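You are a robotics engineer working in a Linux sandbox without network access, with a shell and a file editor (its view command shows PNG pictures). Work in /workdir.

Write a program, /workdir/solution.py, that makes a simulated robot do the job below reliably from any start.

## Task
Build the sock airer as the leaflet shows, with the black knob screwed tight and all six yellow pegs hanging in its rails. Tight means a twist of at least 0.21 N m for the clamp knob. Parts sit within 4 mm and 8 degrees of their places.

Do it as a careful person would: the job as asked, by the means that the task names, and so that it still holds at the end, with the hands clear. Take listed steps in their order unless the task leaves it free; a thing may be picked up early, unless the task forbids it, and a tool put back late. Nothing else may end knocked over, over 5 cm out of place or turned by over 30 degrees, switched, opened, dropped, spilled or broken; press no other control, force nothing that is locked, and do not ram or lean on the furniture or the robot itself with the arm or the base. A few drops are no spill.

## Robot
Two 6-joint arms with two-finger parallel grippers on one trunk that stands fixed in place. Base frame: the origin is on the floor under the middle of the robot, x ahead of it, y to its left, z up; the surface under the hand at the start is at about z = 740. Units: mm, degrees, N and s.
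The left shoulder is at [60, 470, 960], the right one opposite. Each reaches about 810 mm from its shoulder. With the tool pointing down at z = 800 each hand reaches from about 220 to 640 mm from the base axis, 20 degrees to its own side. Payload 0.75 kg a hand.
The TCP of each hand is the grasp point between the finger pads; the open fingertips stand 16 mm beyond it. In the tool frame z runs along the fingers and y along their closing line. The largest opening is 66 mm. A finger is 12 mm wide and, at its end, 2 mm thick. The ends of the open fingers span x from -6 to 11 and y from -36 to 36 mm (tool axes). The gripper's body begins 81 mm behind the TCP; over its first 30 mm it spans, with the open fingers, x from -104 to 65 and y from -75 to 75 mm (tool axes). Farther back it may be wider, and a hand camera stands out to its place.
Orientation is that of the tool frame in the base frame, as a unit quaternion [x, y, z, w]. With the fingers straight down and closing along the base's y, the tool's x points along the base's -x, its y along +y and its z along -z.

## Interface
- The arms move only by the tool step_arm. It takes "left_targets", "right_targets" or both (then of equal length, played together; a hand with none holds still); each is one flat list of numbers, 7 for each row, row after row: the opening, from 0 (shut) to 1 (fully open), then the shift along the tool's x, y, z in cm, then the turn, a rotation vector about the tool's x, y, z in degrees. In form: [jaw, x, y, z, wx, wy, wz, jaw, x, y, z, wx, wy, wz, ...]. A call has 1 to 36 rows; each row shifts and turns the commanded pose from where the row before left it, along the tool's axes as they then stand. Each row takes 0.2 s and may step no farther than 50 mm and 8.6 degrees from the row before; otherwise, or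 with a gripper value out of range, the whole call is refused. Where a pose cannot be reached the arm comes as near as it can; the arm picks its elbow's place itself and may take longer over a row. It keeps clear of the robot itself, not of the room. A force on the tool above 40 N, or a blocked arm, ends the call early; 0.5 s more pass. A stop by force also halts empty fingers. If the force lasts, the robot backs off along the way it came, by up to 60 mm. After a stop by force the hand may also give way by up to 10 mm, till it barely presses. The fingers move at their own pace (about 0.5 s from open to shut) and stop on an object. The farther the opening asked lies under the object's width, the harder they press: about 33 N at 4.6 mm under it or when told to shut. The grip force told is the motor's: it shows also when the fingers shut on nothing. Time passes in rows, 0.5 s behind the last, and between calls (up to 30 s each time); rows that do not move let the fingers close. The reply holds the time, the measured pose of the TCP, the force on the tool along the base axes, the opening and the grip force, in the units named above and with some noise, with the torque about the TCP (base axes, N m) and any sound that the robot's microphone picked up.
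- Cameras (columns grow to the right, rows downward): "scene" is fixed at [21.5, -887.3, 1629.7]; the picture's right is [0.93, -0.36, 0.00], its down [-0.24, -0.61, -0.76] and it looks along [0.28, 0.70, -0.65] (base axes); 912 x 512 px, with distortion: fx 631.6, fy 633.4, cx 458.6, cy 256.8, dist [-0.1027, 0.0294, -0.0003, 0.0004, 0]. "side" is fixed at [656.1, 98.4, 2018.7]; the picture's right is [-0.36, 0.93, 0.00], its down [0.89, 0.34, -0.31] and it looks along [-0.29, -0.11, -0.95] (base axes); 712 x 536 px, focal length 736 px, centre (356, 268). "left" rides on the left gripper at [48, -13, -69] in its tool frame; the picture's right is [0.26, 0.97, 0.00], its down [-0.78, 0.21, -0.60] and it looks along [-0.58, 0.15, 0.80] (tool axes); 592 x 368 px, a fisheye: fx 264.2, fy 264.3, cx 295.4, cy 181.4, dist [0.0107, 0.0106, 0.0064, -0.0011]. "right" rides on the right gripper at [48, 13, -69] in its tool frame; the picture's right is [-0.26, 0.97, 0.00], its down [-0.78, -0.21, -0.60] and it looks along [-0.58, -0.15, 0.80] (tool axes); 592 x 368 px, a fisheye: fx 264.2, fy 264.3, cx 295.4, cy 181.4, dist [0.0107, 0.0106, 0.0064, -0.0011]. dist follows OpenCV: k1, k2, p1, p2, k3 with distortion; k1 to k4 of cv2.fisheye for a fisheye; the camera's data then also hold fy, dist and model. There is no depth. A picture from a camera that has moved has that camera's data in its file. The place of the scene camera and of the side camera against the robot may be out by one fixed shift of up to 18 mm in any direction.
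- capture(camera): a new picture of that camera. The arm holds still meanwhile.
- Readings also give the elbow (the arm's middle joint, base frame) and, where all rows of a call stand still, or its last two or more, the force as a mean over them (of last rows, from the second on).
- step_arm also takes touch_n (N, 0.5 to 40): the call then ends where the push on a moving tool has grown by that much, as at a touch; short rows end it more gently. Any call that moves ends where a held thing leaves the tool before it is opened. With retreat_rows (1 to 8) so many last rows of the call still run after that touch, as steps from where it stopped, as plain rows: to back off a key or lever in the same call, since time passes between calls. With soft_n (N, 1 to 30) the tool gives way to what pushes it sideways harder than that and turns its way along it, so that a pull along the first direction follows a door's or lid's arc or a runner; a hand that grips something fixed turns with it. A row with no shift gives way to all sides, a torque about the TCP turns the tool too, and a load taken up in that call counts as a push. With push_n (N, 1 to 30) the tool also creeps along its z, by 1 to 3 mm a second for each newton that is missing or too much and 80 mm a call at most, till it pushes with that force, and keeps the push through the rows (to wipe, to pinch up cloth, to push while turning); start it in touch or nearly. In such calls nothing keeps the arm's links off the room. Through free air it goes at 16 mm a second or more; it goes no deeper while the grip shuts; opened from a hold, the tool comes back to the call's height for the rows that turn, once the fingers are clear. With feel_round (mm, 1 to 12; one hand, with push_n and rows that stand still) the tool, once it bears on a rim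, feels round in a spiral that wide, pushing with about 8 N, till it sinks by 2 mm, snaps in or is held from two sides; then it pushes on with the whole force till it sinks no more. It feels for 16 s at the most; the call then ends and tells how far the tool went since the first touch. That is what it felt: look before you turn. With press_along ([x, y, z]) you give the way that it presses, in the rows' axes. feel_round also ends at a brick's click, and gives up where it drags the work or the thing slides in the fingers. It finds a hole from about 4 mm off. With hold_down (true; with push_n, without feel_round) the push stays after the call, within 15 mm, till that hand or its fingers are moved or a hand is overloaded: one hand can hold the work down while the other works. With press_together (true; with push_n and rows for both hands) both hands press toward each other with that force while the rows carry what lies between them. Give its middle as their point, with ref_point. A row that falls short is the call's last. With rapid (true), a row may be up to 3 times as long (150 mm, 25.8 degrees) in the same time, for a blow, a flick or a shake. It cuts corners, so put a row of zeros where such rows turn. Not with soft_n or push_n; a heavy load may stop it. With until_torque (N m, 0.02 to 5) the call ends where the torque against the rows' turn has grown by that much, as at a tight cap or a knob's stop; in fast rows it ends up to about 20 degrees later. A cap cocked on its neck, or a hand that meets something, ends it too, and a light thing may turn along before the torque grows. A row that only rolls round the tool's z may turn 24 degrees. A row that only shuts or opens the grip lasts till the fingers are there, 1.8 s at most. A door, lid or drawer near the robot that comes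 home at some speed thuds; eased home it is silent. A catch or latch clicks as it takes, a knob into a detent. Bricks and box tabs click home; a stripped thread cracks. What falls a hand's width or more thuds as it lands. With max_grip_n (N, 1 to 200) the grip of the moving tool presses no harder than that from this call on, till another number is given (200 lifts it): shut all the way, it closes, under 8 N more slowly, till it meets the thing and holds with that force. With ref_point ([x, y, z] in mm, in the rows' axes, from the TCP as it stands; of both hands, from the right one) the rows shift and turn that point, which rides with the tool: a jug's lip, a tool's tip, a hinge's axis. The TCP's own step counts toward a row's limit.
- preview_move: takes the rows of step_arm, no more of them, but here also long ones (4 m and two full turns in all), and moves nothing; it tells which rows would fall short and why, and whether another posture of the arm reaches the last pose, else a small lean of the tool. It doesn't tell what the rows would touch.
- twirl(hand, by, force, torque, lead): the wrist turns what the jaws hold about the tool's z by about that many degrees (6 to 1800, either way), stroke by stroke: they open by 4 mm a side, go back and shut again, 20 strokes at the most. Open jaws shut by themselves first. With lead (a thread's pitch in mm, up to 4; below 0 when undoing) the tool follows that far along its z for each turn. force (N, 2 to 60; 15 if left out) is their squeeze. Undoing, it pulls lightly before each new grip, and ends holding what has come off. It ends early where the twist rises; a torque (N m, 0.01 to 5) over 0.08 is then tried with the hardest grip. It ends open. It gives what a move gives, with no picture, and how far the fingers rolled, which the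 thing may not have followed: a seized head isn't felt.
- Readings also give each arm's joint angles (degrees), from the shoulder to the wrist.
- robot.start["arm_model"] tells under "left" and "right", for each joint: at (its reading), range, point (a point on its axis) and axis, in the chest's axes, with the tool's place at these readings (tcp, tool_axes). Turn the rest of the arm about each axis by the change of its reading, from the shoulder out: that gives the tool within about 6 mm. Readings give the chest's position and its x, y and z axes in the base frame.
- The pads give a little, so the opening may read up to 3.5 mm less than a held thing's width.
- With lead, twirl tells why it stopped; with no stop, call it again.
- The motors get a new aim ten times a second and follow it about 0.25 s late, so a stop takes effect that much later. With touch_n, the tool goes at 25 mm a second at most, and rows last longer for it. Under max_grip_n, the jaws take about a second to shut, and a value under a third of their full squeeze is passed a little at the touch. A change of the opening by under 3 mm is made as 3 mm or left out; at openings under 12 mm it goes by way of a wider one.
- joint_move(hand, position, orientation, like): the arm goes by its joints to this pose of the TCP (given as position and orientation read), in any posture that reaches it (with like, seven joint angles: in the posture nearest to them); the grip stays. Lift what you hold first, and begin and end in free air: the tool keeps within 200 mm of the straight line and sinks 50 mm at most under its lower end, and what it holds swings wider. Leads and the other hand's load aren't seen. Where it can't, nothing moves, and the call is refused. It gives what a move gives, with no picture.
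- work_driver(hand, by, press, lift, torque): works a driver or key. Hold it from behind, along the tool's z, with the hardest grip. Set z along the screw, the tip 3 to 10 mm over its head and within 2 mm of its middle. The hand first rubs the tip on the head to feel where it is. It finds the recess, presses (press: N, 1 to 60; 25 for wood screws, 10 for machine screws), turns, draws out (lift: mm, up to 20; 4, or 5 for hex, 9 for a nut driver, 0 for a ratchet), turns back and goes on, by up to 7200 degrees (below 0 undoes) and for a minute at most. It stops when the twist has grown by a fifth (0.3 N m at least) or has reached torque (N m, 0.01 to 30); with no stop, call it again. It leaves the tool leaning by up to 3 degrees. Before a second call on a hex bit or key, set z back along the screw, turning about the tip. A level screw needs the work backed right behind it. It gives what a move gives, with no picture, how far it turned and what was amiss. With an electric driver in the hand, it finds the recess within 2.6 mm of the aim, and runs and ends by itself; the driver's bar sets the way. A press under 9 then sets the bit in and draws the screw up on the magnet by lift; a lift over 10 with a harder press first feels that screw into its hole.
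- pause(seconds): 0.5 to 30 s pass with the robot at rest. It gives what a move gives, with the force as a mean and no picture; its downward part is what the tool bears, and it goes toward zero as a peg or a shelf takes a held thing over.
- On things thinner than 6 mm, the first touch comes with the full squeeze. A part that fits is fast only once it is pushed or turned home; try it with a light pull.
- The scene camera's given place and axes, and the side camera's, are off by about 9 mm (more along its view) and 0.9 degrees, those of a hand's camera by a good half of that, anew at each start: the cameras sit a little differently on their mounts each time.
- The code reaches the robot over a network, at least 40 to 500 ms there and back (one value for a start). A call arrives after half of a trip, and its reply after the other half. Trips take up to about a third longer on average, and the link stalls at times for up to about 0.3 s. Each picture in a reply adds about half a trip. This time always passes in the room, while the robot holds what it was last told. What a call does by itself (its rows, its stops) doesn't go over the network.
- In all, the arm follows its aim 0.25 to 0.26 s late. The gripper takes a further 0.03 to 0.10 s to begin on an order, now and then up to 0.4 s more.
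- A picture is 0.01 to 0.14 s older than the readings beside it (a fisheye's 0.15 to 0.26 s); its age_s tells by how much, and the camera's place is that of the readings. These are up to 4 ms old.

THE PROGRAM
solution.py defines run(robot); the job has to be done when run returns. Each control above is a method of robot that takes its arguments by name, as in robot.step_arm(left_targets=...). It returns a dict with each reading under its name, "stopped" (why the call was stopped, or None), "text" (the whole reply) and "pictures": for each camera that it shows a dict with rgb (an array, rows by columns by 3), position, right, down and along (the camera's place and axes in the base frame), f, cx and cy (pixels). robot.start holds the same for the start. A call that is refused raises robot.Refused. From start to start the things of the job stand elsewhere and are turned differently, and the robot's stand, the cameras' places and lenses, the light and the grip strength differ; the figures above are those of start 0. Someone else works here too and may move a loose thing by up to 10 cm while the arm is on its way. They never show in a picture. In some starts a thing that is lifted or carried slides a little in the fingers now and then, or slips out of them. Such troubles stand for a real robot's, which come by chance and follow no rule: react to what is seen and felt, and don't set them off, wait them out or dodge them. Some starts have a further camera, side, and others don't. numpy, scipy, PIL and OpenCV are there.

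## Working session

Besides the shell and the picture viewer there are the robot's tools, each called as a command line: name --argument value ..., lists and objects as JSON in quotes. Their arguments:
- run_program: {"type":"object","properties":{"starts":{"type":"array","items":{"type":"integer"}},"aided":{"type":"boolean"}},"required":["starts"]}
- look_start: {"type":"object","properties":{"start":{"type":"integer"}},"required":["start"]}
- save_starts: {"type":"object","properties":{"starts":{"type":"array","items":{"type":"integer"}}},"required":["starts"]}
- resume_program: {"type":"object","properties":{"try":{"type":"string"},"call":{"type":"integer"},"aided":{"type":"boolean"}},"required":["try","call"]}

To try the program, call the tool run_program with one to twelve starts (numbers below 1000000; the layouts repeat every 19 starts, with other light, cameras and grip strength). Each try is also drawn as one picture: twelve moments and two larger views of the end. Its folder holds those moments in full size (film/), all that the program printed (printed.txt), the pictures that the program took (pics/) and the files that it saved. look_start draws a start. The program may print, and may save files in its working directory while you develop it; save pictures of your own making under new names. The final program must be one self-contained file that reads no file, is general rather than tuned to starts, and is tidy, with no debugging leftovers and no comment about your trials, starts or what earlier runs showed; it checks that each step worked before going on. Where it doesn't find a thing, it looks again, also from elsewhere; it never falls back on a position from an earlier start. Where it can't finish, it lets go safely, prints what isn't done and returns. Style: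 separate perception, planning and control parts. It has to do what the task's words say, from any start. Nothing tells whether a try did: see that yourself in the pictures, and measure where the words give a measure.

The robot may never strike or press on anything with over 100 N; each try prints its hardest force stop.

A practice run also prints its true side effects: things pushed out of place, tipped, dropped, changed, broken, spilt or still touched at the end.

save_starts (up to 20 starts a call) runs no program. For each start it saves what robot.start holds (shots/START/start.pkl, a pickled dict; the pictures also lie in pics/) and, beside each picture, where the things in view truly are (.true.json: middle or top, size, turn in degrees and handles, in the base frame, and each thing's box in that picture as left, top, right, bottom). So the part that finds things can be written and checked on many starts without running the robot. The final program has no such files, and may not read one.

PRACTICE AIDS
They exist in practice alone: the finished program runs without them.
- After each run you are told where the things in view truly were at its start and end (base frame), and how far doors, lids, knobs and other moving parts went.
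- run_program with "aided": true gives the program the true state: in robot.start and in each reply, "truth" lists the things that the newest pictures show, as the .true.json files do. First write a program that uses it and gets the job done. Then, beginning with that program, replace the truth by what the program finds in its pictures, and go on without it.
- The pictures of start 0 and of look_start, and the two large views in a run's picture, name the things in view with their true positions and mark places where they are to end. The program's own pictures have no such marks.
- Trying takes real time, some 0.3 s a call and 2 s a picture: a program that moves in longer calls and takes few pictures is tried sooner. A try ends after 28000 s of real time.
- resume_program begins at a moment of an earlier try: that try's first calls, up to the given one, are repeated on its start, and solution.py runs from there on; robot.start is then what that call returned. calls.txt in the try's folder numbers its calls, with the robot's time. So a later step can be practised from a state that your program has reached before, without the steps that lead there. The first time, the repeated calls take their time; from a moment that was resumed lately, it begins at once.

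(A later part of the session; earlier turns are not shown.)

```bash
cd /workdir; cat src/a_geometry.py src/b_models.py
```

```text
"""Builds the sock airer with two arms, guided by the two hand cameras.

Parts of this file: geometry and kinematics, models of the things, perception, planning,
control, and the job itself. Lengths are in mm, angles in degrees, poses are 4 x 4 matrices.
"""
import collections
import functools
import heapq
import itertools

import cv2
import numpy as np
from scipy import ndimage
from scipy.spatial.transform import Rotation

# ======================================================================================
# Geometry and kinematics
# ======================================================================================

X, Y, Z = np.eye(3)
TABLE_Z = 740.0
SIDES = ("left", "right")


def shift(x=0.0, y=0.0, z=0.0):
    """Pure translation; the arguments may be arrays."""
    x, y, z = np.broadcast_arrays(x, y, z)
    pose = np.tile(np.eye(4), x.shape + (1, 1))
    pose[..., :3, 3] = np.stack([x, y, z], -1)
    return pose


def turn(axis, degrees):
    """Pure rotation about "x", "y" or "z"; the angle may be an array."""
    angle = np.radians(degrees)
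    i, j = {"x": (1, 2), "y": (2, 0), "z": (0, 1)}[axis]
    pose = np.tile(np.eye(4), np.shape(angle) + (1, 1))
    pose[..., i, i] = pose[..., j, j] = np.cos(angle)
    pose[..., j, i] = np.sin(angle)
    pose[..., i, j] = -np.sin(angle)
    return pose


def pose_of(rotation, position):
    pose = np.eye(4)
    pose[:3, :3], pose[:3, 3] = rotation, position
    return pose


def inverse(pose):
    result = np.zeros_like(pose)
    result[..., :3, :3] = np.swapaxes(pose[..., :3, :3], -1, -2)
    result[..., :3, 3:] = -result[..., :3, :3] @ pose[..., :3, 3:]
    result[..., 3, 3] = 1.0
    return result


def carry(pose, points):
    """Points (n x 3) as seen from outside the frame or frames `pose`."""
    return points @ np.swapaxes(pose[..., :3, :3], -1, -2) + pose[..., None, :3, 3]


def from_twist(twist):
    """Pose from a shift and a rotation vector."""
    return pose_of(Rotation.from_rotvec(twist[3:], degrees=True).as_matrix(), twist[:3])


def to_twist(pose):
    rotation = Rotation.from_matrix(pose[..., :3, :3]).as_rotvec(degrees=True)
    return np.concatenate([pose[..., :3, 3], rotation], -1)


def adjoint(pose):
    """Matrix that turns a twist in the frame `pose` into the same twist in the outer frame."""
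    rotation = pose[:3, :3]
    lever = np.radians(np.cross(pose[:3, 3], rotation.T).T)
    return np.block([[rotation, lever], [np.zeros((3, 3)), rotation]])


def length(vectors):
    return np.linalg.norm(vectors, axis=-1)


def unit(vectors):
    return vectors / (length(vectors)[..., None] + 1e-12)


def angle_between(a, b):
    return np.degrees(np.arccos(np.clip((unit(a) * unit(b)).sum(-1), -1, 1)))


def gap(a, b):
    """Distance and angle between two poses."""
    twist = to_twist(inverse(a) @ b)
    return length(twist[..., :3]), length(twist[..., 3:])


POINTING_DOWN = turn("y", 180)
SHOULDERS = {"left": np.array([60.0, 470.0, 960.0]), "right": np.array([60.0, -470.0, 960.0])}
UPPER_ARM = (59.55, 300.0)
FOREARM = 300.0
WRIST_TO_TCP = 199.7
JOINT_LOW = np.array([-150.0, -70.0, 24.0, -120.0, 18.0, -168.0])
JOINT_HIGH = np.array([150.0, 66.0, 150.0, 120.0, 110.0, 168.0])


def link_frames(shoulder, joints):
    """Frames of the elbow, the wrist and the tool for joint angles (... x 6)."""
    q = np.moveaxis(np.asarray(joints, float), -1, 0)
    elbow = (shift(*shoulder) @ turn("z", q[0]) @ turn("y", q[1])
             @ shift(UPPER_ARM[0], 0, UPPER_ARM[1]) @ turn("y", q[2] - 90))
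    wrist = elbow @ shift(FOREARM) @ turn("x", q[3]) @ turn("y", q[4])
    return elbow, wrist, wrist @ turn("x", q[5]) @ shift(WRIST_TO_TCP) @ turn("y", 90)


def solve_joints(shoulder, tool):
    """Joint angles for tool poses, elbow up and wrist bent down; NaN where out of reach."""
    wrist = tool[..., :3, 3] - WRIST_TO_TCP * tool[..., :3, 2] - shoulder
    reach, upper = length(wrist), np.hypot(*UPPER_ARM)
    crook = np.degrees(np.arctan2(*UPPER_ARM))
    with np.errstate(invalid="ignore"):
        at_shoulder = np.arccos((upper ** 2 + reach ** 2 - FOREARM ** 2) / (2 * upper * reach))
        at_elbow = np.arccos((upper ** 2 + FOREARM ** 2 - reach ** 2) / (2 * upper * FOREARM))
    waist = np.degrees(np.arctan2(wrist[..., 1], wrist[..., 0]))
    lean = np.degrees(np.arctan2(length(wrist[..., :2]), wrist[..., 2]) - at_shoulder) - crook
    bend = 180 - np.degrees(at_elbow) + crook
    m = turn("y", 90 - lean - bend) @ turn("z", -waist) @ tool @ turn("y", -90)
    hand = np.degrees([np.arctan2(m[..., 1, 0], -m[..., 2, 0]),
                       np.arccos(np.clip(m[..., 0, 0], -1, 1)),
                       np.arctan2(m[..., 0, 1], m[..., 0, 2])])
    return np.stack([waist, lean, bend, *hand], -1)


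def joint_margin(joints):
    """Degrees to the nearest end of the working range; negative outside of it."""
    margin = np.minimum(joints - JOINT_LOW, JOINT_HIGH - joints).min(-1)
    return np.nan_to_num(margin, nan=-99.0)


class ArmModel:
    """Where an arm's tool and camera truly are for given joint readings.

    `errors` holds the joints' offsets (6), the shift of the shoulder (3) and the shift and
    turn of the camera on its mount (6).
    """

    def __init__(self, side):
        self.side = side
        self.errors = np.zeros(15)
        s = 1.0 if side == "left" else -1.0
        axes = np.array([[0.256 * s, 0.967, 0], [-0.776, 0.205 * s, -0.596], [-0.576, 0.153 * s, 0.803]])
        self.nominal_mount = pose_of(Rotation.from_matrix(axes.T).as_matrix(), [47.9, -12.7 * s, -69.0])

    def frames(self, joints):
        return link_frames(SHOULDERS[self.side] + self.errors[6:9], joints + self.errors[:6])

    def tool(self, joints):
        return self.frames(joints)[2]

    def mount(self):
        return self.nominal_mount @ from_twist(self.errors[9:])

    def camera(self, joints):
        return self.tool(joints) @ self.mount()

    def joints(self, tool):
        return solve_joints(SHOULDERS[self.side] + self.errors[6:9], tool) - self.errors[:6]


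# ======================================================================================
# Models of the things
# ======================================================================================

class Shape:
    """A thing's solids (boxes and upright drums) and sample points along its edges.

    Each edge sample has a direction and the normals of the two faces that meet there.
    """

    def __init__(self, colour, step=4.0):
        self.colour, self.step = colour, step
        self.solids = []
        self.edges = np.zeros((0, 4, 3))
        self.hollow = np.zeros(0, bool)

    def _add(self, points, direction, first, second, hollow=False):
        samples = np.stack(np.broadcast_arrays(points, direction, first, second), 1)
        self.edges = np.concatenate([self.edges, samples])
        self.hollow = np.concatenate([self.hollow, np.full(len(samples), hollow)])

    def line(self, a, b, first, second, hollow=False, step=None):
        a, b = np.array(a, float), np.array(b, float)
        count = max(2, round(length(b - a) / (step or self.step)))
        along = (np.arange(count)[:, None] + 1) / (count + 1)
        self._add(a + (b - a) * along, unit(b - a), first, second, hollow)

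    def rim(self, centre, hx, hy, facing, hollow=False, corner=0.0):
        """A level rectangle on a face that looks up (facing 1) or down (-1)."""
        out, step = (-1, 2.0) if hollow else (1, None)
        for s in (1, -1):
            for along, across in (((hx - corner) * X, s * hy * Y), ((hy - corner) * Y, s * hx * X)):
                self.line(centre + across - along, centre + across + along,
                          facing * Z, out * unit(across), hollow, step)

    def ring(self, radius, z, facing, hollow=False):
        angles = np.linspace(0, 2 * np.pi, max(16, round(6.3 * radius / self.step)), endpoint=False)
        out = np.stack([np.cos(angles), np.sin(angles), 0 * angles], 1)
        self._add(out * radius + z * Z, np.cross(Z, out), facing * Z, -out if hollow else out, hollow)

    def uprights(self, hx, hy, z0, z1, x=0.0):
        for sx, sy in itertools.product((1, -1), repeat=2):
            self.line([x + sx * hx, sy * hy, z0], [x + sx * hx, sy * hy, z1], sx * X, sy * Y)

    def solid(self, hx, hy, z0, z1, x=0.0, is_round=False):
        self.solids.append((np.array([x, 0, (z0 + z1) / 2]), np.array([hx, hy, (z1 - z0) / 2]), is_round))

    def box(self, hx, hy, z0, z1, x=0.0, corner=0.0):
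        self.solid(hx, hy, z0, z1, x)
        self.rim(np.array([x, 0, z1]), hx, hy, 1, corner=corner)
        self.rim(np.array([x, 0, z0]), hx, hy, -1, corner=corner)
        if corner < 4:
            self.uprights(hx - 0.2 * corner, hy - 0.2 * corner, z0, z1, x)

    def drum(self, radius, z0, z1):
        self.solid(radius, radius, z0, z1, is_round=True)
        self.ring(radius, z1, 1)
        self.ring(radius, z0, -1)

    def slot(self, x, y, hx, hy, z0, z1):
        """A rectangular hole through the thing."""
        self.rim(np.array([x, y, z1]), hx, hy, 1, hollow=True)
        self.rim(np.array([x, y, z0]), hx, hy, -1, hollow=True)

    def corners(self):
        signs = np.array(list(itertools.product((-1, 1), repeat=3)))
        return np.concatenate([centre + half * signs for centre, half, _ in self.solids])

    def middle(self):
        return (self.corners.min(0) + self.corners.max(0)) / 2

    def radius(self):
        return length(self.corners - self.middle).max()

    def distance(self, points):
        """Signed distance of points, given in the shape's frame, from its surface."""
        nearest = np.full(points.shape[:-1], np.inf)
        for centre, half, is_round in self.solids:
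            beyond = np.abs(points - centre) - half
            if is_round:
                beyond[..., 0], beyond[..., 1] = length((points - centre)[..., :2]) - half[0], -np.inf
            nearest = np.minimum(nearest, length(np.maximum(beyond, 0)) + np.minimum(beyond.max(-1), 0))
        return nearest

    def cloud(self, step, low, high):
        """Points of a regular grid whose distance from the surface lies between two bounds."""
        reach = np.floor((self.corners.max(0) - self.middle + max(high, 0)) / step)
        grid = np.stack(np.meshgrid(*(np.arange(-n, n + 1) * step for n in reach)), -1).reshape(-1, 3) + self.middle
        distance = self.distance(grid)
        return grid[(distance >= low) & (distance <= high)]

    def outline_from(self, eye):
        """Edge samples, with the sides of the drums as they appear from `eye`."""
        sides = Shape(self.colour, self.step / 2)
        for centre, half, is_round in self.solids:
            distance = length(eye[:2] - centre[:2])
            if is_round and half[2] > 8 and distance > 1.5 * half[0]:
                towards = unit((eye - centre) * [1, 1, 0])
                cosine = half[0] / distance
                for s in (1, -1):
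                    out = cosine * towards + s * np.sqrt(1 - cosine ** 2) * np.cross(Z, towards)
                    foot = centre + out * half[0]
                    sides.line(foot - Z * half[2], foot + Z * half[2], towards, -towards)
        return np.concatenate([self.edges, sides.edges]), np.concatenate([self.hollow, sides.hollow])


SOCKET_TOP, POST_SEAT = 50.0, 5.0
POST_SHOULDER, SPIGOT_TOP, STUD_TOP = 150.0, 180.0, 202.0
HUB_HEIGHT, RAIL_HEIGHT, DISC_HEIGHT, KNOB_HEIGHT, PEG_STEM = 12.0, 18.0, 10.0, 22.0, 50.0
PEG_HOLES = {"white rail": (-112.3, -62.2, 62.2, 112.3), "red rail": (-85.2, 85.2)}


def rail_shape(name, colour, half_length, bridge):
    rail = Shape(colour)
    arm = (half_length - 13.2) / 2
    for s in (1, -1):
        rail.box(arm, 12.45, 0, RAIL_HEIGHT, x=s * (13.2 + arm))
        for z, facing in zip(bridge, (-Z, Z)):
            rail.line([-13, s * 12.45, z], [13, s * 12.45, z], facing, s * Y)
    rail.solid(13.2, 12.45, *bridge)
    rail.slot(0, 0, 6.2, 6.2, *bridge)
    for x in PEG_HOLES[name]:
        rail.slot(x, 0, 6.4, 5.4, 0, RAIL_HEIGHT)
    return rail


def make_shapes():
    base = Shape("plain", 5.0)
    base.drum(69.5, 1.9, 14)
    base.solid(16, 16, 14, SOCKET_TOP)
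    base.rim(SOCKET_TOP * Z, 16, 16, 1, corner=2)
    base.rim(SOCKET_TOP * Z, 9.2, 9.2, 1, hollow=True)
    base.uprights(15.7, 15.7, 16, SOCKET_TOP - 2)

    post = Shape("plain", 3.0)
    post.box(8.9, 8.9, 0, POST_SHOULDER + 0.3)
    post.solid(5.9, 5.9, POST_SHOULDER, SPIGOT_TOP)
    post.uprights(5.9, 5.9, POST_SHOULDER, SPIGOT_TOP - 2)
    post.rim((SPIGOT_TOP - 1.7) * Z, 5.9, 5.9, 1)
    post.solid(4, 4, SPIGOT_TOP, STUD_TOP, is_round=True)
    post.ring(3.8, STUD_TOP, 1)

    hub = Shape("blue")
    hub.box(27, 27, 0, HUB_HEIGHT, corner=6)
    hub.slot(0, 0, 6.15, 6.15, 0, HUB_HEIGHT)

    disc = Shape("blue", 3.0)
    disc.drum(24.7, 0, DISC_HEIGHT)
    disc.ring(4.7, DISC_HEIGHT, 1, hollow=True)
    disc.ring(4.7, 0, -1, hollow=True)

    knob = Shape("black", 2.5)
    knob.drum(15.2, 0, KNOB_HEIGHT)

    peg = Shape("yellow", 2.5)
    peg.solid(5.9, 4.95, 0, PEG_STEM)
    peg.uprights(5.9, 4.95, 0, PEG_STEM)
    peg.rim(0 * Z, 5.9, 4.95, -1)
    peg.box(9.95, 9, PEG_STEM, 64.3, corner=2)

    post_block = Shape("wood", 5.0)
    post_block.box(35, 35, 0, 40, corner=2)

    peg_block = Shape("wood", 6.0)
    peg_block.box(72, 48, 0, 36, corner=2)
    for x, y in itertools.product((-52, 0, 52), (-28, 28)):
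        peg_block.rim(np.array([x, y, 36]), 6.5, 6.5, 1, hollow=True)

    cover = Shape("clear")
    cover.drum(27.5, 0, 106)

    leaflet = Shape("plain", 8.0)
    leaflet.solid(151.5, 210, -60, 0)
    leaflet.rim(0 * Z, 151.5, 210, 1)

    return {"base": base, "post": post, "hub": hub, "disc": disc, "knob": knob, "peg": peg,
            "white rail": rail_shape("white rail", "plain", 127.2, (0, 9)),
            "red rail": rail_shape("red rail", "red", 100.0, (9, RAIL_HEIGHT)),
            "post block": post_block, "peg block": peg_block, "cover": cover, "leaflet": leaflet}


SHAPES = make_shapes()
KIT = ["base", "post", "hub", "white rail", "red rail", "disc", "knob"] + ["peg"] * 6
ON_SIDE, ON_END, UPSIDE_DOWN = turn("x", 90), turn("y", 90), turn("x", 180)
WAYS_TO_REST = {
    "post": [np.eye(4), ON_SIDE],
    "hub": [np.eye(4), ON_SIDE],
    "white rail": [np.eye(4), ON_SIDE, UPSIDE_DOWN],
    "red rail": [np.eye(4), ON_SIDE, UPSIDE_DOWN],
    "disc": [np.eye(4), ON_SIDE],
    "knob": [np.eye(4), ON_SIDE],
    "peg": [np.eye(4), turn("x", 85.4), turn("y", 85.4), UPSIDE_DOWN],
    "leaflet": [turn("y", -60)],
}
TURN_SYMMETRY = {"base": 4, "post": 4, "hub": 4, "post block": 4, "disc": 24, "knob": 24, "cover": 24, "leaflet": 1}


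def resting_poses(kind):
    """The ways a thing can rest on the table, with its middle over the origin."""
    shape, poses = SHAPES[kind], []
    for attitude in WAYS_TO_REST.get(kind, [np.eye(4)]):
        x, y, _ = carry(attitude, shape.middle[None])[0]
        lowest = carry(attitude, shape.edges[:, 0])[:, 2].min() - {"base": 1.9, "leaflet": 3.7}.get(kind, 0)
        poses.append(shift(-x, -y, TABLE_Z - lowest) @ attitude)
    return poses


def symmetries(kind):
    """The turns about its own axis that leave a thing looking the same."""
    return turn("z", np.arange(0, 360, 360 / TURN_SYMMETRY.get(kind, 2)))


class Thing:
    """One thing in the room, with its pose in the base frame."""

    def __init__(self, kind, pose):
        self.kind, self.shape, self.pose = kind, SHAPES[kind], pose

    def middle(self):
        return carry(self.pose, self.shape.middle[None])[0]

    def hulls(self):
        """For each solid, points whose convex hull is that solid."""
        for centre, half, is_round in self.shape.solids:
            flat = carry(turn("z", np.arange(0, 360, 30)), X[None])[:, 0] if is_round else [X + Y, X - Y, Y - X, -X - Y]
            yield carry(self.pose, centre + half * np.concatenate([np.array(flat) + Z, np.array(flat) - Z]))

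    def distance(self, points):
        return self.shape.distance((points - self.pose[:3, 3]) @ self.pose[:3, :3])


def finger_section(z, opening, inner, outer):
    """Corners of a cut through the finger on the tool's +y side."""
    back = 16 - z
    return [[x, opening / 2 + y, z] for x in (-1.5 - 0.352 * back, 9 + 0.2 * back) for y in (inner, outer)]


def finger_hulls(opening):
    """Convex pieces that together cover both fingers, in the tool frame."""
    blade = finger_section(16, opening, 0, 2) + finger_section(-35, opening, 4.8, 24)
    root = finger_section(-35, opening, 4, 38) + finger_section(-67, opening, 7, 38)
    return [np.array(piece) * [1, s, 1] for piece in (blade, root) for s in (1, -1)]


def finger_outline(opening, eye):
    """Points and directions of the fingers' edges that stand out as seen from `eye`."""
    edges = Shape("black", 2.0)
    for s in (1, -1):
        tip, knuckle = (np.array(finger_section(z, opening, 0.095 * (16 - z), 2 + 0.433 * (16 - z))) * [1, s, 1]
                        for z in (12, -18))
        edges.line(tip[3], knuckle[3], Z, Z)
        if opening > 25 and opening / 2 - s * eye[1] > 12:
            edges.line(tip[0], tip[0] + 1.55 * (knuckle[0] - tip[0]), Z, Z)
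            edges.line([-1, s * opening / 2, 16], [7, s * opening / 2, 16], Z, Z, step=1.3)
    return edges.edges[:, 0], edges.edges[:, 1]
```

```bash
cd /workdir; cat src/c_vision.py
```

```text
# ======================================================================================
# Perception: pictures, and fitting the things' edges to them
# ======================================================================================

class View:
    """One picture of a hand camera, with the joint readings and the opening at that moment."""

    def __init__(self, picture, model, joints, opening):
        self.image = picture["rgb"].astype(np.float32)
        self.focal = np.array([picture["f"], picture["fy"]])
        self.centre = np.array([picture["cx"], picture["cy"]])
        self.lens = np.array(picture["dist"])
        self.model, self.joints, self.opening = model, joints, opening
        self.place()
        self.mask_fingers()

    def place(self, correction=(0, 0, 0, 0, 0, 0)):
        """Puts the camera where the arm's model has it, apart from a small correction."""
        self.camera = self.model.camera(self.joints) @ from_twist(np.array(correction, float))
        self.tool = self.camera @ inverse(self.model.mount())

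    def mask_fingers(self):
        """Marks the pixels that show the fingers or lie outside the lens's circle."""
        rim = np.ones(self.image.shape[:2], np.uint8)
        cv2.circle(rim, tuple(int(c) for c in self.centre), 287, 0, -1)
        rim[:4] = rim[-4:] = rim[:, :4] = rim[:, -4:] = 1
        self.hidden = (rim > 0) | self.covered_by(carry(self.tool, hull) for hull in finger_hulls(self.opening))

    def covered_by(self, hulls):
        """The pixels in or next to the outlines of convex sets of points."""
        mask = np.zeros(self.image.shape[:2], np.uint8)
        steps = np.linspace(0, 1, 8, endpoint=False)[:, None]
        for hull in hulls:
            points = carry(inverse(self.camera), hull)
            if points[:, 2].max() > 2:
                points[:, 2] = np.maximum(points[:, 2], 2)
                flat = (points[:, :2] / points[:, 2:]).astype(np.float32)
                corners = unit(points[cv2.convexHull(flat, returnPoints=False)[:, 0]])
                border = corners[:, None] * (1 - steps) + np.roll(corners, -1, 0)[:, None] * steps
                cv2.fillPoly(mask, [np.round(self.pixels(border.reshape(-1, 3))).astype(np.int32)], 1)
        return cv2.dilate(mask, np.ones((7, 7), np.uint8)) > 0

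    def _stretch(self, angle):
        k, square = self.lens.astype(angle.dtype), angle * angle
        return 1 + square * (k[0] + square * (k[1] + square * (k[2] + square * k[3])))

    def pixels(self, points):
        """Pixels of points given in the camera's frame."""
        radius = np.hypot(points[..., 0], points[..., 1]) + 1e-6
        angle = np.arctan2(radius, points[..., 2])
        return points[..., :2] * (angle * self._stretch(angle) / radius)[..., None] * self.focal + self.centre

    def project(self, points):
        return self.pixels(carry(inverse(self.camera), points))

    def rays(self, pixels):
        """Directions, in the camera's frame, that belong to pixels."""
        flat = (pixels - self.centre) / self.focal
        angle = radius = length(flat) + 1e-9
        for _ in range(6):
            angle = radius / self._stretch(angle)
        return np.concatenate([flat * (np.sin(angle) / radius)[..., None], np.cos(angle)[..., None]], -1)

    def cells(self, pixels):
        """Row and column indices of pixels; those outside fall on the hidden border."""
        height, width = self.hidden.shape
        cells = np.clip(pixels + 0.5, 0, [width - 1, height - 1]).astype(int)
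        return cells[..., 1], cells[..., 0]

    def contrast_across(self, pixels, normals, reach):
        """Colour contrast along short lines across an edge: offsets, and one row for each line."""
        offsets = np.arange(-reach - 1, reach + 1.01, 0.5)
        lines = pixels[:, None] + normals[:, None] * offsets[:, None]
        colours = 0
        for side in (-1, 0, 1):
            at = (lines + side * normals[:, None, ::-1] * [1, -1]).astype(np.float32)
            colours += cv2.remap(self.image, at, None, cv2.INTER_CUBIC, borderMode=cv2.BORDER_REPLICATE) / 3
        change = length(colours[:, 4:] - colours[:, :-4])
        return offsets[2:-2], change / (colours[:, 2:-2].mean(-1) + 40) * 160


def blocked(eye, points, thing, margin):
    """Which of the points the thing, grown by `margin`, hides from `eye`."""
    eye, points = carry(inverse(thing.pose), eye[None])[0], carry(inverse(thing.pose), points)
    way = points - eye + 1e-9
    hit = np.zeros(len(points), bool)
    for centre, half, is_round in thing.shape.solids:
        ends = (centre - eye + np.array([[[-1]], [[1]]]) * (half + margin)) / way
        enter, leave = ends.min(0).max(1), ends.max(0).min(1)
        if is_round:
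            a, b = (way[:, :2] ** 2).sum(1), way[:, :2] @ (eye - centre)[:2]
            root = np.sqrt(np.maximum(b * b - a * (length((eye - centre)[:2]) ** 2 - (half[0] + margin) ** 2), 0))
            enter, leave = np.maximum(enter, (-b - root) / a), np.minimum(leave, (-b + root) / a)
        hit |= (enter < leave) & (enter < 1) & (leave > 0)
    return hit


class EdgeSamples:
    """Points on model edges as one view should show them, and where it does show edges."""

    def __init__(self, view, frame, points, directions, spacing):
        self.view, self.points = view, points
        local = carry(frame, points)
        self.pixels = view.pixels(local)
        tangents = (view.pixels(carry(frame, points + 0.1 * directions)) - self.pixels) / 0.1
        self.normals = unit(tangents)[:, ::-1] * [-1, 1]
        self.worth = np.minimum(length(tangents) * spacing / 3, 1)
        self.weights = self.worth

    @classmethod
    def of(cls, view, thing, others):
        """The edges of the thing that neither it, the fingers nor the other things hide."""
        eye = view.camera[:3, 3]
        own_eye = carry(inverse(thing.pose), eye[None])[0]
        edges, hollow = thing.shape.outline_from(own_eye)
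        sight = own_eye - edges[:, 0]
        facing = (unit(sight)[:, None] * edges[:, 2:]).sum(-1)
        thin = (facing.min(1) > 0) & (facing.min(1) < length(sight) / 900)
        keep = np.where(hollow, facing[:, 0] > 0.15, (facing.max(1) > 0.05) & ~thin)
        edges = edges[keep]
        world = carry(thing.pose, edges[:, 0])
        keep = ~view.hidden[view.cells(view.project(world))] & ~blocked(eye, world, thing, -0.6)
        for other in others:
            if other is not thing and keep.any() and may_overlap(eye, thing, other):
                keep &= ~blocked(eye, world + unit(eye - world) * 3, other, 0.8)
        return cls(view, inverse(view.camera) @ thing.pose, edges[keep, 0], edges[keep, 1], thing.shape.step)

    def match(self, spread, share=0.0):
        """Takes for each sample the best edge within some `spread` pixels that has a share of the top contrast."""
        offsets, contrast = self.view.contrast_across(self.pixels, self.normals, max(3, round(2.5 * spread)))
        inner = contrast[:, 1:-1]
        peaks = (inner >= contrast[:, :-2]) & (inner > contrast[:, 2:]) & (inner > np.maximum(9, share * inner.max(1, keepdims=True)))
        merit = peaks * np.sqrt(inner) * np.exp(-offsets[1:-1] ** 2 / (2 * spread ** 2))
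        best, rows = merit.argmax(1) + 1, np.arange(len(merit))
        a, b, c = (contrast[rows, best + k] for k in (-1, 0, 1))
        self.offsets = offsets[best] + 0.25 * (a - c) / np.minimum(a - 2 * b + c, -1e-6)
        self.found = self.pixels + self.normals * self.offsets[:, None]
        self.weights = self.worth * (merit.max(1) > 0) * np.minimum(b / 35, 1)
        return self

    def linearise(self, frame):
        """Misfits in pixels, and their slopes for a twist of the points in their own frame."""
        local = carry(frame, self.points)
        pixels = self.view.pixels(local)
        moved = self.view.pixels(local + 0.01 * frame[:3, :3].T[:, None])
        slopes = ((moved - pixels) * self.normals).sum(-1).T / 0.01
        return pixels, np.hstack([slopes, np.radians(np.cross(self.points, slopes))])

    def equations(self, frame, spread):
        """Robust normal equations for a twist of the points in their own frame."""
        pixels, slopes = self.linearise(frame)
        misfit = ((pixels - self.found) * self.normals).sum(1)
        weighted = slopes * (self.weights / (1 + (2 * misfit / spread) ** 2) / spread ** 2)[:, None]
        return weighted.T @ slopes, weighted.T @ misfit

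    def support(self):
        """How much of the outline the picture bears out, and how much it could."""
        borne_out = np.sqrt(self.weights * self.worth) * np.exp(-self.offsets ** 2 / 0.9)
        return np.array([borne_out.sum(), self.worth.sum()])


def may_overlap(eye, a, b):
    """Whether two things can overlap in a picture taken from `eye`."""
    sights = [thing.middle() - eye for thing in (a, b)]
    sizes = [min(1, thing.shape.radius / length(sight)) for thing, sight in zip((a, b), sights)]
    return angle_between(*sights) < np.degrees(np.arcsin(sizes).sum())


def freedom(thing, frame, spreads):
    """The thing's own twists that stand for one standard deviation along each axis of `frame`."""
    return adjoint(inverse(thing.pose) @ frame) * np.asarray(spreads, float)


def lying_freedom(thing, mm, degrees):
    """Freedom of a thing that rests on the table."""
    return freedom(thing, shift(*thing.middle()), [mm, mm, 0, 0, 0, degrees])


ARM_SPREADS = np.array([1.5, 1.5, 1.5, 3, 3, 3, 8, 8, 10, 3, 3, 6, 0.4, 0.4, 0.4])
VIEW_SPREADS = np.array([0.6, 0.6, 0.6, 0.12, 0.12, 0.12])
STILL = np.zeros(6)


def error_slopes(pose_now, model):
    """Twists of `pose_now()` for one standard deviation of each of the arm's errors."""
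    errors, before, slopes = model.errors, inverse(pose_now()), []
    for nudge in 0.01 * np.diag(ARM_SPREADS):
        model.errors = errors + nudge
        slopes.append(before @ pose_now())
    model.errors = errors
    return to_twist(np.array(slopes)).T / 0.01


def adjust(views, loose, schedule, fixed=(), screens=(), view_spreads=VIEW_SPREADS, calibrate=False):
    """Moves things, and the cameras a little, till the things' edges lie on those in the pictures.

    `loose` maps things to their freedom, `fixed` things only steady the cameras and `screens`
    only hide. `schedule` gives the search widths in pixels. With `calibrate` the arms' errors
    are fitted too, helped by the fingers' outline. Returns the support for each thing.
    """
    models = list(dict.fromkeys(view.model for view in views)) if calibrate else []
    columns, size = {}, 0
    for item in [*views, *loose, *models]:
        width = 15 if item in models else 6
        columns[item], size = np.arange(size, size + width), size + width
    x = np.zeros(size)
    for model in models:
        x[columns[model]] = model.errors / ARM_SPREADS
    first_poses = {thing: thing.pose for thing in loose}
    things = [*loose, *fixed]

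    def settle():
        for model in models:
            model.errors = x[columns[model]] * ARM_SPREADS
        for view in views if view_spreads.any() else ():
            view.place(x[columns[view]] * view_spreads)
        for thing, twists in loose.items():
            thing.pose = first_poses[thing] @ from_twist(twists @ x[columns[thing]])

    def add(samples, frame, spread, *blocks):
        matrix, vector = samples.equations(frame, spread)
        index = np.concatenate([columns[item] for item, _ in blocks])
        slopes = np.hstack([slope for _, slope in blocks])
        normal[np.ix_(index, index)] += slopes.T @ matrix @ slopes
        gradient[index] += slopes.T @ vector

    settle()
    for spread in schedule:
        seen = {(view, thing): EdgeSamples.of(view, thing, [*things, *screens]) for view in views for thing in things}
        seen = {key: samples.match(spread) for key, samples in seen.items() if len(samples.points) > 3}
        fingers, arm_slopes = {}, {}
        for view in views if calibrate else ():
            view.mask_fingers()
            mount = view.model.mount()
            outline = finger_outline(view.opening, mount[:3, 3])
            fingers[view] = EdgeSamples(view, inverse(mount), *outline, 2.0).match(2 * spread - 1, share=0.7)
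            arm_slopes[view] = error_slopes(lambda v=view: v.model.camera(v.joints), view.model)
        for _ in range(2):
            normal, gradient = np.eye(size), x.copy()
            for (view, thing), samples in seen.items():
                frame = inverse(view.camera) @ thing.pose
                from_camera = -adjoint(inverse(frame))
                blocks = [(view, from_camera * view_spreads)]
                blocks += [(thing, loose[thing])] if thing in loose else []
                blocks += [(view.model, from_camera @ arm_slopes[view])] if calibrate else []
                add(samples, frame, spread, *blocks)
            for view, samples in fingers.items():
                mount = view.model.mount()
                add(samples, inverse(mount), 2 * spread - 1, (view.model, -adjoint(mount) @ np.diag(ARM_SPREADS)[9:]))
            x -= np.linalg.solve(normal, gradient)
            settle()
    support = {thing: np.array([0.0, 3.0]) for thing in things}
    for (_, thing), samples in seen.items():
        support[thing] += samples.support()
    return {thing: found / possible for thing, (found, possible) in support.items()}
```

```bash
cd /workdir; cat src/d_finding.py src/e_planning.py
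```

```text
# ======================================================================================
# Perception: colours, calibration, and finding the things on the table
# ======================================================================================

COLOURS = ("other", "table", "clear", "plain", "black", "wood", "yellow", "red", "blue")
TABLE_BOUNDS = np.array([[180.0, -600.0], [780.0, 600.0]])
TABLE_DEPTH = 520.0
PLATFORM_FRONT, PLATFORM_TOP = 195.0, 836.0


def tints(view):
    """For each pixel: log ratios of red and of blue to green, and the log brightness."""
    logs = np.log(cv2.GaussianBlur(view.image, (0, 0), 0.9) + 8)
    return logs[..., 0] - logs[..., 1], logs[..., 2] - logs[..., 1], logs[..., 1]


def label_colours(views):
    """Gives each view a picture of colour names, judged against the table's own colour."""
    grid = np.stack(np.meshgrid(np.arange(300, 580, 8.0), np.arange(-400, 400, 8.0), [TABLE_Z]), -1).reshape(-1, 3)
    for model in dict.fromkeys(view.model for view in views):
        own = [(view, tints(view), view.cells(view.project(grid))) for view in views if view.model is model]
        ground = np.concatenate([np.stack(maps, -1)[cells][~view.hidden[cells]] for view, maps, cells in own])
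        table = np.percentile(ground, 35, axis=0)
        for width in (0.12, 0.08, 0.06, 0.06):
            table = np.median(ground[(np.abs(ground - table) < [width, 2.5 * width, 9]).all(1)], axis=0)
        for view, maps, _ in own:
            red, blue, light = (part - level for part, level in zip(maps, table))
            rules = {"blue": (blue > 0.25) & (blue - red > 0.4),
                     "red": (red > 0.58) & (blue > -0.4),
                     "yellow": (red > 0.07) & (blue < -0.12 - 1.15 * red),
                     "wood": red > 0.21,
                     "black": (light < -0.45) & (red + 0.4 * blue > 0.075),
                     "plain": red + 0.15 * blue > 0.075,
                     "other": (red < -0.25) | (blue < -0.3),
                     "clear": red < -0.035}
            view.labels = np.select(list(rules.values()), [COLOURS.index(name) for name in rules],
                                    COLOURS.index("table")).astype(np.uint8)


def colour_spots(view, colour, height, least, most):
    """Rays to the middles of whole patches of one colour with a fitting area (mm2)."""
    count, labels = cv2.connectedComponents((view.labels == COLOURS.index(colour)).astype(np.uint8))
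    cut = labels[cv2.dilate(view.hidden.astype(np.uint8), np.ones((3, 3), np.uint8)) > 0]
    spots = []
    for label in np.setdiff1d(np.nonzero(np.bincount(labels.ravel()) > 30)[0], np.append(cut, 0)):
        rays = view.rays(np.argwhere(labels == label)[:, ::-1])
        dips = np.maximum(-(rays @ view.camera[2, :3]), 0.2)
        area = len(rays) * ((view.camera[2, 3] - TABLE_Z - height) / dips.mean() / view.focal[0]) ** 2
        if dips.mean() > 0.5 and least < area < most:
            spots.append(unit((rays / dips[:, None] ** 4).sum(0)))
    return spots


def calibrate_roughly(views):
    """First fit of the arms' errors: red, blue and yellow spots must agree between the views."""
    marks = (("red", 12, 2500, 9000), ("blue", 7, 900, 4500), ("yellow", 38, 200, 1400))
    spots = [(i, k, ray, TABLE_Z + mark[1]) for i, view in enumerate(views) for k, mark in enumerate(marks)
             for ray in colour_spots(view, *mark)]
    index, kind, rays, heights = (np.array(column) for column in zip(*spots))
    a, b = np.nonzero(np.triu((kind[:, None] == kind) & (index[:, None] != index)))
    models = list(dict.fromkeys(view.model for view in views))

    def differences(x):
        for model, part in zip(models, x.reshape(len(models), 9)):
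            model.errors[:9] = part * ARM_SPREADS[:9]
        cameras = np.array([view.model.camera(view.joints) for view in views])[index]
        ways = (cameras[:, :3, :3] @ rays[:, :, None])[..., 0]
        places = cameras[:, :2, 3] + ways[:, :2] * ((heights - cameras[:, 2, 3]) / ways[:, 2])[:, None]
        return places[a] - places[b]

    x = np.zeros(9 * len(models))
    for spread in np.geomspace(50, 4, 16):
        misfit = differences(x)
        slopes = np.stack([(differences(x + nudge) - misfit) / 0.01 for nudge in 0.01 * np.eye(len(x))], -1)
        trust = np.where(kind[a] == 2, 0.5 * (spread < 20), 1.0)
        weights = trust * np.exp(-(misfit ** 2).sum(1) / (2 * spread ** 2)) / max(spread / 2, 4) ** 2
        x -= np.linalg.solve(np.einsum("n,nij,nik->jk", weights, slopes, slopes) + np.eye(len(x)),
                             np.einsum("n,nij,ni->j", weights, slopes, misfit) + x)
    differences(x)
    for view in views:
        view.place()


class Votes:
    """For each cell of the space over the table, the share of views that see each colour there."""

    def __init__(self, views, step, height, ignored=()):
        self.step = step
        self.origin = np.append(TABLE_BOUNDS[0], TABLE_Z + step / 2)
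        axes = [np.arange(low, high, step) for low, high in zip(self.origin, [*TABLE_BOUNDS[1], TABLE_Z + height])]
        self.points = np.stack(np.meshgrid(*axes, indexing="ij"), -1)
        points = self.points.reshape(-1, 3).astype(np.float32)
        votes = np.zeros((len(COLOURS), len(points)), np.float32)
        for view in views:
            local = carry(inverse(view.camera).astype(np.float32), points)
            cells = view.cells(view.pixels(local))
            hidden = view.hidden | view.covered_by(hull for thing in ignored for hull in thing.hulls())
            weights = ~hidden[cells] * (350 / np.maximum(length(local), 300)) ** 3
            votes[view.labels[cells], np.arange(len(points))] += weights
        self.shares = (votes / (votes.sum(0) + 0.2)).reshape(len(COLOURS), *self.points.shape[:3])

    def share(self, *colours):
        return sum(self.shares[COLOURS.index(colour)] for colour in colours)

    def best_poses(self, kind, taken, count):
        """Resting poses whose inside shows the thing's colour and whose surroundings do not."""
        shape = SHAPES[kind]
        empty = np.minimum(self.share("table", "clear") * 2.5, 1)
        own = self.share(*{"wood": ("wood", "plain"), "plain": ("plain", "black"), "black": ("black", "plain")}
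                         .get(shape.colour, (shape.colour,)))
        inside, outside = (own, -own) if shape.colour == "clear" else (own - empty, (empty - own) / 2)
        seeds = ndimage.uniform_filter(inside[:, :, 2], 3) > 0.15
        seeds = np.argwhere(seeds)
        seeds = seeds[(seeds % (1 + int(shape.radius > 60) + int(shape.radius > 200)) == 0).all(1)]
        for thing in taken:
            seeds = seeds[thing.distance(self.points[seeds[:, 0], seeds[:, 1], 2]) > 3]
        pad = int(shape.radius / self.step) + 6
        inside, outside = (np.pad(volume, ((pad, pad), (pad, pad), (0, 0))) for volume in (inside, outside))
        strides = np.array(inside.strides) // inside.itemsize
        rng = np.random.default_rng(0)
        body, halo = (rng.permutation(shape.cloud(max(3.5, shape.radius / 40), *bounds)) for bounds in ((-99, -2), (7, 13)))
        found = []
        for way, rest in enumerate(resting_poses(kind)):
            sweep = 360 / len(symmetries(kind)) if way == 0 else 360
            poses = turn("z", np.arange(0, sweep, np.clip(250 / shape.radius, 2, 15))) @ rest
            scores = np.zeros((len(poses), len(seeds)))
            for volume, cloud in ((inside, body), (outside, halo)):
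                heights = carry(rest, cloud)[:, 2] - TABLE_Z
                cloud = cloud[(heights > 1) & (heights < self.step * volume.shape[2] - 1)][:90]
                for score, cells in zip(scores, np.round((carry(poses, cloud) - self.origin * Z) / self.step).astype(int)):
                    score += volume.ravel()[((seeds + pad) @ strides[:2])[:, None] + cells @ strides].mean(1)
            best = scores.argmax(0)
            found += [(score - 0.05 * (way > 0), way, seed, poses[k]) for score, seed, k in zip(scores.max(0), seeds, best)]
        chosen = []
        for score, way, seed, pose in sorted(found, key=lambda entry: -entry[0]):
            if len(chosen) == count or score < 0.25:
                break
            if all(way != other or length(seed - place) * self.step > 22 for _, other, place, _ in chosen):
                chosen.append((score, way, seed, shift(*self.points[seed[0], seed[1], 0, :2]) @ pose))
        return [(score, pose) for score, _, _, pose in chosen]


def best_views(views, thing, count):
    """The views that show most of the thing."""
    seen = [EdgeSamples.of(view, thing, []).worth.sum() for view in views]
    return [views[k] for k in np.argsort(seen)[::-1][:count]]


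def fit_resting(views, thing, others):
    """Fits a thing that lies on the table, tries its other ways to stand, and returns the support."""
    tries = []
    schedule = (7, 5, 4, 3, 2, 1.5, 1) if thing.kind in ("leaflet", "cover") else (3, 2, 1.5, 1)
    for pose in look_alikes(thing):
        trial = Thing(thing.kind, pose)
        support = adjust(views, {trial: lying_freedom(trial, 5, 12)}, schedule, screens=others, view_spreads=STILL)
        tries.append((support[trial], trial.pose))
    support, thing.pose = max(tries, key=lambda entry: entry[0])
    return support


def look_alikes(thing):
    """Poses that colours alone cannot tell from the thing's own."""
    if thing.kind == "base":
        return thing.pose @ turn("z", [0, 30, 60])
    if thing.kind == "peg" and abs(thing.pose[2, 2]) > 0.9:
        return thing.pose @ turn("z", np.arange(0, 180, 30))
    if thing.kind in ("peg", "white rail", "red rail"):
        rests = [rest for rest in resting_poses(thing.kind) if thing.kind != "peg" or abs(rest[2, 2]) < 0.9]
        axis = 2 if thing.kind == "peg" else 0
        return [shift(*thing.middle()[:2]) @ turn("z", heading(thing.pose[:3, axis]) - heading(rest[:3, axis])) @ rest
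                for rest in rests]
    return [thing.pose]


def heading(direction):
    return np.degrees(np.arctan2(direction[..., 1], direction[..., 0]))


def overlaps(a, b):
    return (b.distance(carry(a.pose, a.shape.cloud(max(4.0, a.shape.radius / 20), -99, -1))) < -3).any()


def find_things(views, kinds, known):
    """Finds things of the given kinds (one for each mention) beside those already known."""
    votes = Votes(views, 4.0, 108)
    found = []
    for kind in [kind for kind in SEARCH_ORDER if kind in kinds]:
        wanted, rated = kinds.count(kind), []
        others = known + found
        candidates = votes.best_poses(kind, others, wanted + 3)
        if kind == "post":
            candidates = [(1.2, block.pose @ shift(z=6)) for block in others if block.kind == "post block"] + candidates
        for score, pose in candidates:
            if score > min(candidates[:wanted], key=lambda entry: entry[0])[0] - 0.25:
                thing = Thing(kind, pose)
                support = fit_resting(best_views(views, thing, 6), thing, others)
                rated.append((score + 1.5 * support, thing, score, support))
        DEBUG.append((kind, [(round(r[2], 2), round(r[3], 2)) for r in rated]))
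        for _, thing, _, support in sorted(rated, key=lambda entry: -entry[0]):
            rivals = [other for other in known + found if (kind, other.kind) != ("post", "post block")]
            if wanted and support > (0.15 if kind == "cover" else 0.38) and not any(overlaps(thing, other) for other in rivals):
                found.append(thing)
                wanted -= 1
    return found


DEBUG = []
SEARCH_ORDER = ("base", "hub", "disc", "red rail", "white rail", "peg block", "leaflet", "post block", "post", "peg", "knob", "cover")
FURNISHINGS = ["peg block", "post block", "leaflet", "cover"]


def calibrate(views):
    """Finds both arms' errors from the survey's pictures."""
    adjust(views, {}, (7, 6, 5, 4, 3, 2, 1, 1), calibrate=True)
    label_colours(views)
    calibrate_roughly(views)
    marks = find_things(views, ["base", "hub", "disc", "red rail", "white rail", "peg block", "post block"], [])
    adjust(views, {thing: lying_freedom(thing, 20, 5) for thing in marks}, (4, 3, 2.5, 2, 1.5, 1, 1), calibrate=True)


class Ground:
    """The table's outline and the heights of whatever stands on it apart from the known things."""

    def __init__(self, views, known):
        votes = Votes(views, 6.0, 280, ignored=known)
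        self.step, self.origin = votes.step, votes.origin[:2]
        bare = votes.share("table", "clear")
        top = cv2.morphologyEx((bare[:, :, 0] > 0.6).astype(np.uint8), cv2.MORPH_OPEN, np.ones((5, 5), np.uint8))
        self.table = cv2.fillConvexPoly(np.zeros_like(top), cv2.convexHull(cv2.findNonZero(top)), 1) > 0
        filled = bare < 0.12
        foot = filled[:, :, 1] & (votes.share(*COLOURS)[:, :, 1] > 0.6) & ndimage.binary_erosion(self.table, iterations=3, border_value=1)
        for thing in known:
            if thing.kind == "leaflet":
                cells = (next(thing.hulls())[:, 1::-1] - self.origin[::-1]) / self.step
                under = cv2.fillConvexPoly(np.zeros_like(top), cv2.convexHull(cells.astype(np.int32)), 1)
                foot &= ~ndimage.binary_dilation(under, iterations=3)
        foot = ndimage.binary_dilation(ndimage.binary_opening(foot, np.ones((2, 2))))
        filled = ndimage.binary_dilation(filled, np.ones((3, 3, 1)))
        self.heights = foot * np.cumprod(filled[:, :, 1:], axis=2).sum(2) * self.step + foot * self.step
        solid = self.heights[..., None] > np.arange(filled.shape[2] + 12) * self.step
        self.free = (ndimage.distance_transform_edt(~solid, self.step) - self.step / 2).astype(np.float32)
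        self.wall = self.origin[0] + self.step * np.nonzero(self.table.any(1))[0][0] + TABLE_DEPTH

    def cells(self, points):
        cells = (points - [*(self.origin - self.step / 2), TABLE_Z]) / self.step
        return tuple(np.clip(cells, 0, np.array(self.free.shape) - 1).astype(int).T)

    def distance(self, points):
        """Distance of points from the table, the robot's platform, the wall and the unknown things."""
        x, _, z = points.T
        platform = np.hypot(np.maximum(x - PLATFORM_FRONT, 0), np.maximum(z - PLATFORM_TOP, 0))
        return np.minimum(np.minimum(self.free[self.cells(points)], z - TABLE_Z + 1), np.minimum(platform, self.wall - x))


# ======================================================================================
# Planning: room for the arm, and paths
# ======================================================================================

PATH_ROOM = 16.0
TRAVEL_PER_DEGREE = np.array([9, 9, 7, 3.5, 3.5, 2.2])


def box_points(low, high, step):
    """Points on the surface of a box, at most `step` apart."""
    axes = [np.linspace(a, b, int(np.ceil((b - a) / step)) + 1) for a, b in zip(low, high)]
    grid = np.stack(np.meshgrid(*axes), -1).reshape(-1, 3)
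    return grid[((grid == low) | (grid == high)).any(1)]


@functools.cache
def gripper_spheres(side, opening):
    """Centres and radii of spheres that cover a gripper, in the tool frame."""
    pieces = []
    for back in (0, 5, 10, 16, 23, 31, 41, 52, 66, 82):
        taper = min(back, 52)
        cut = box_points((-1.5 - 0.352 * taper, opening / 2 + 0.095 * back, 16 - back),
                         (9 + 0.2 * taper, opening / 2 + 2 + 0.67 * taper, 16 - back), 6 + back / 4)
        pieces += [(cut * [1, s, 1], 2 + back / 14) for s in (1, -1)]
    camera_y = -13 if side == "left" else 13
    pieces += [(box_points((-28, -63, -113), (28, 63, -93), 22), 18),
               (box_points((-92, -18, -118), (-45, 18, -93), 22), 18),
               (box_points((42, camera_y - 10, -100), (56, camera_y + 10, -76), 22), 18),
               (np.outer([-135, -165, -200], Z), 46)]
    return np.concatenate([c for c, _ in pieces]), np.concatenate([np.full(len(c), r) for c, r in pieces])


class Obstacles:
    """Everything that the arm has to keep off."""

    def __init__(self, things, ground):
        self.things, self.ground = list(things), ground

    def plus(self, *things):
        return Obstacles([*self.things, *things], self.ground)

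    def without(self, *things):
        return Obstacles([thing for thing in self.things if thing not in things], self.ground)

    def clearance(self, centres, radii):
        """For each set of spheres (... x n x 3), the least gap to an obstacle, up to PATH_ROOM."""
        points = centres.reshape(-1, 3)
        reach = np.broadcast_to(radii + PATH_ROOM, centres.shape[:-1]).ravel()
        free = np.minimum(self.ground.distance(points), reach)
        x, y, z = points.T.copy()
        for thing in self.things:
            corners = carry(thing.pose, thing.shape.corners)
            middle, half = (corners.max(0) + corners.min(0)) / 2, np.ptp(corners, axis=0) / 2
            near = np.nonzero(z - reach < middle[2] + half[2])[0]
            near = near[np.abs(y[near] - middle[1]) < half[1] + reach[near]]
            near = near[np.abs(x[near] - middle[0]) < half[0] + reach[near]]
            free[near] = np.minimum(free[near], thing.distance(points[near]))
        return (free.reshape(centres.shape[:-1]) - radii).min(-1)


class Body:
    """Spheres that cover an arm's forearm, its gripper and the thing that it holds."""

    def __init__(self, model, opening, load=None):
        self.model = model
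        self.centres, self.radii = gripper_spheres(model.side, round(opening))
        if load is not None:
            points = carry(load.pose, load.shape.edges[::2, 0])
            self.centres = np.concatenate([self.centres, points])
            self.radii = np.append(self.radii, np.full(len(points), 2.0))

    def spheres(self, joints):
        elbow, _, tool = self.model.frames(joints)
        forearm = carry(elbow, np.outer(np.linspace(60, FOREARM, 7), X))
        return np.concatenate([carry(tool, self.centres), forearm], -2), np.append(self.radii, np.full(7, 42.0))

    def clearance(self, obstacles, joints):
        return obstacles.clearance(*self.spheres(joints))


def travel(a, b):
    """Roughly how far the gripper moves between two sets of joint angles."""
    return length((b - a) * TRAVEL_PER_DEGREE)


def plan_path(body, obstacles, start, goal):
    """Joint angles at the corners of a clear path, or None. Near its ends it may be tighter."""
    ends = np.array([start, goal])
    end_room = body.clearance(obstacles, ends)
    end_spheres = body.spheres(ends)[0][:, :-7:10]

    def are_clear(joints):
        centres, radii = body.spheres(joints)
        away = length(centres[:, None, :-7:10] - end_spheres).mean(-1)
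        needed = np.minimum((end_room - 1.5 + 0.25 * away).min(-1), PATH_ROOM - 0.5)
        return obstacles.clearance(centres, radii) >= needed

    @functools.cache
    def is_joined(a, b):
        steps = np.linspace(nodes[a], nodes[b], int(travel(nodes[a], nodes[b]) / 9) + 2)
        return are_clear(steps[2::5]).all() and are_clear(steps).all()

    rng = np.random.default_rng(0)
    rises = [body.model.joints(shift(z=[30, 70, 130]) @ body.model.tool(end)) for end in ends]
    folds = [end + np.outer([4, 10, 20], fold) for end in ends for fold in ([0, -1, 0, 0, 0, 0], [0, -1.5, 1.2, 0, 0, 0])]
    nodes, fresh = ends, np.concatenate(rises + folds)
    for spread in (8, 16, 28, 40):
        fresh = fresh[joint_margin(fresh) > 0]
        nodes = np.concatenate([nodes, fresh[are_clear(fresh)]])
        queue, reached = [(0.0, 0.0, [0])], set()
        for _ in range(1200):
            if not queue:
                break
            _, so_far, route = heapq.heappop(queue)
            node = route[-1]
            if node in reached or (node and not is_joined(route[-2], node)):
                continue
            if node == 1:
                return nodes[route]
            reached.add(node)
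            costs = so_far + travel(nodes[node], nodes) + 40
            for other, outlook in enumerate(costs + 1.3 * travel(nodes, goal)):
                if other not in reached:
                    heapq.heappush(queue, (outlook, costs[other], route + [other]))
        along = np.clip(rng.uniform(-0.3, 1.3, (40, 1)), 0, 1)
        fresh = start + (goal - start) * along + spread * (rng.normal(size=(40, 6)) * [0.6, 0.6, 1, 1, 1, 1.5] - [0, 0.6, 0, 0, 0, 0])
    return None


def straight_path(model, start, goal, step=10.0):
    """Joint angles along the straight way between two poses of the tool."""
    twist = to_twist(inverse(start) @ goal)
    count = int(max(length(twist[:3]), 4 * length(twist[3:])) / step) + 1
    return model.joints(np.array([start @ from_twist(twist * k / count) for k in range(1, count + 1)]))
```

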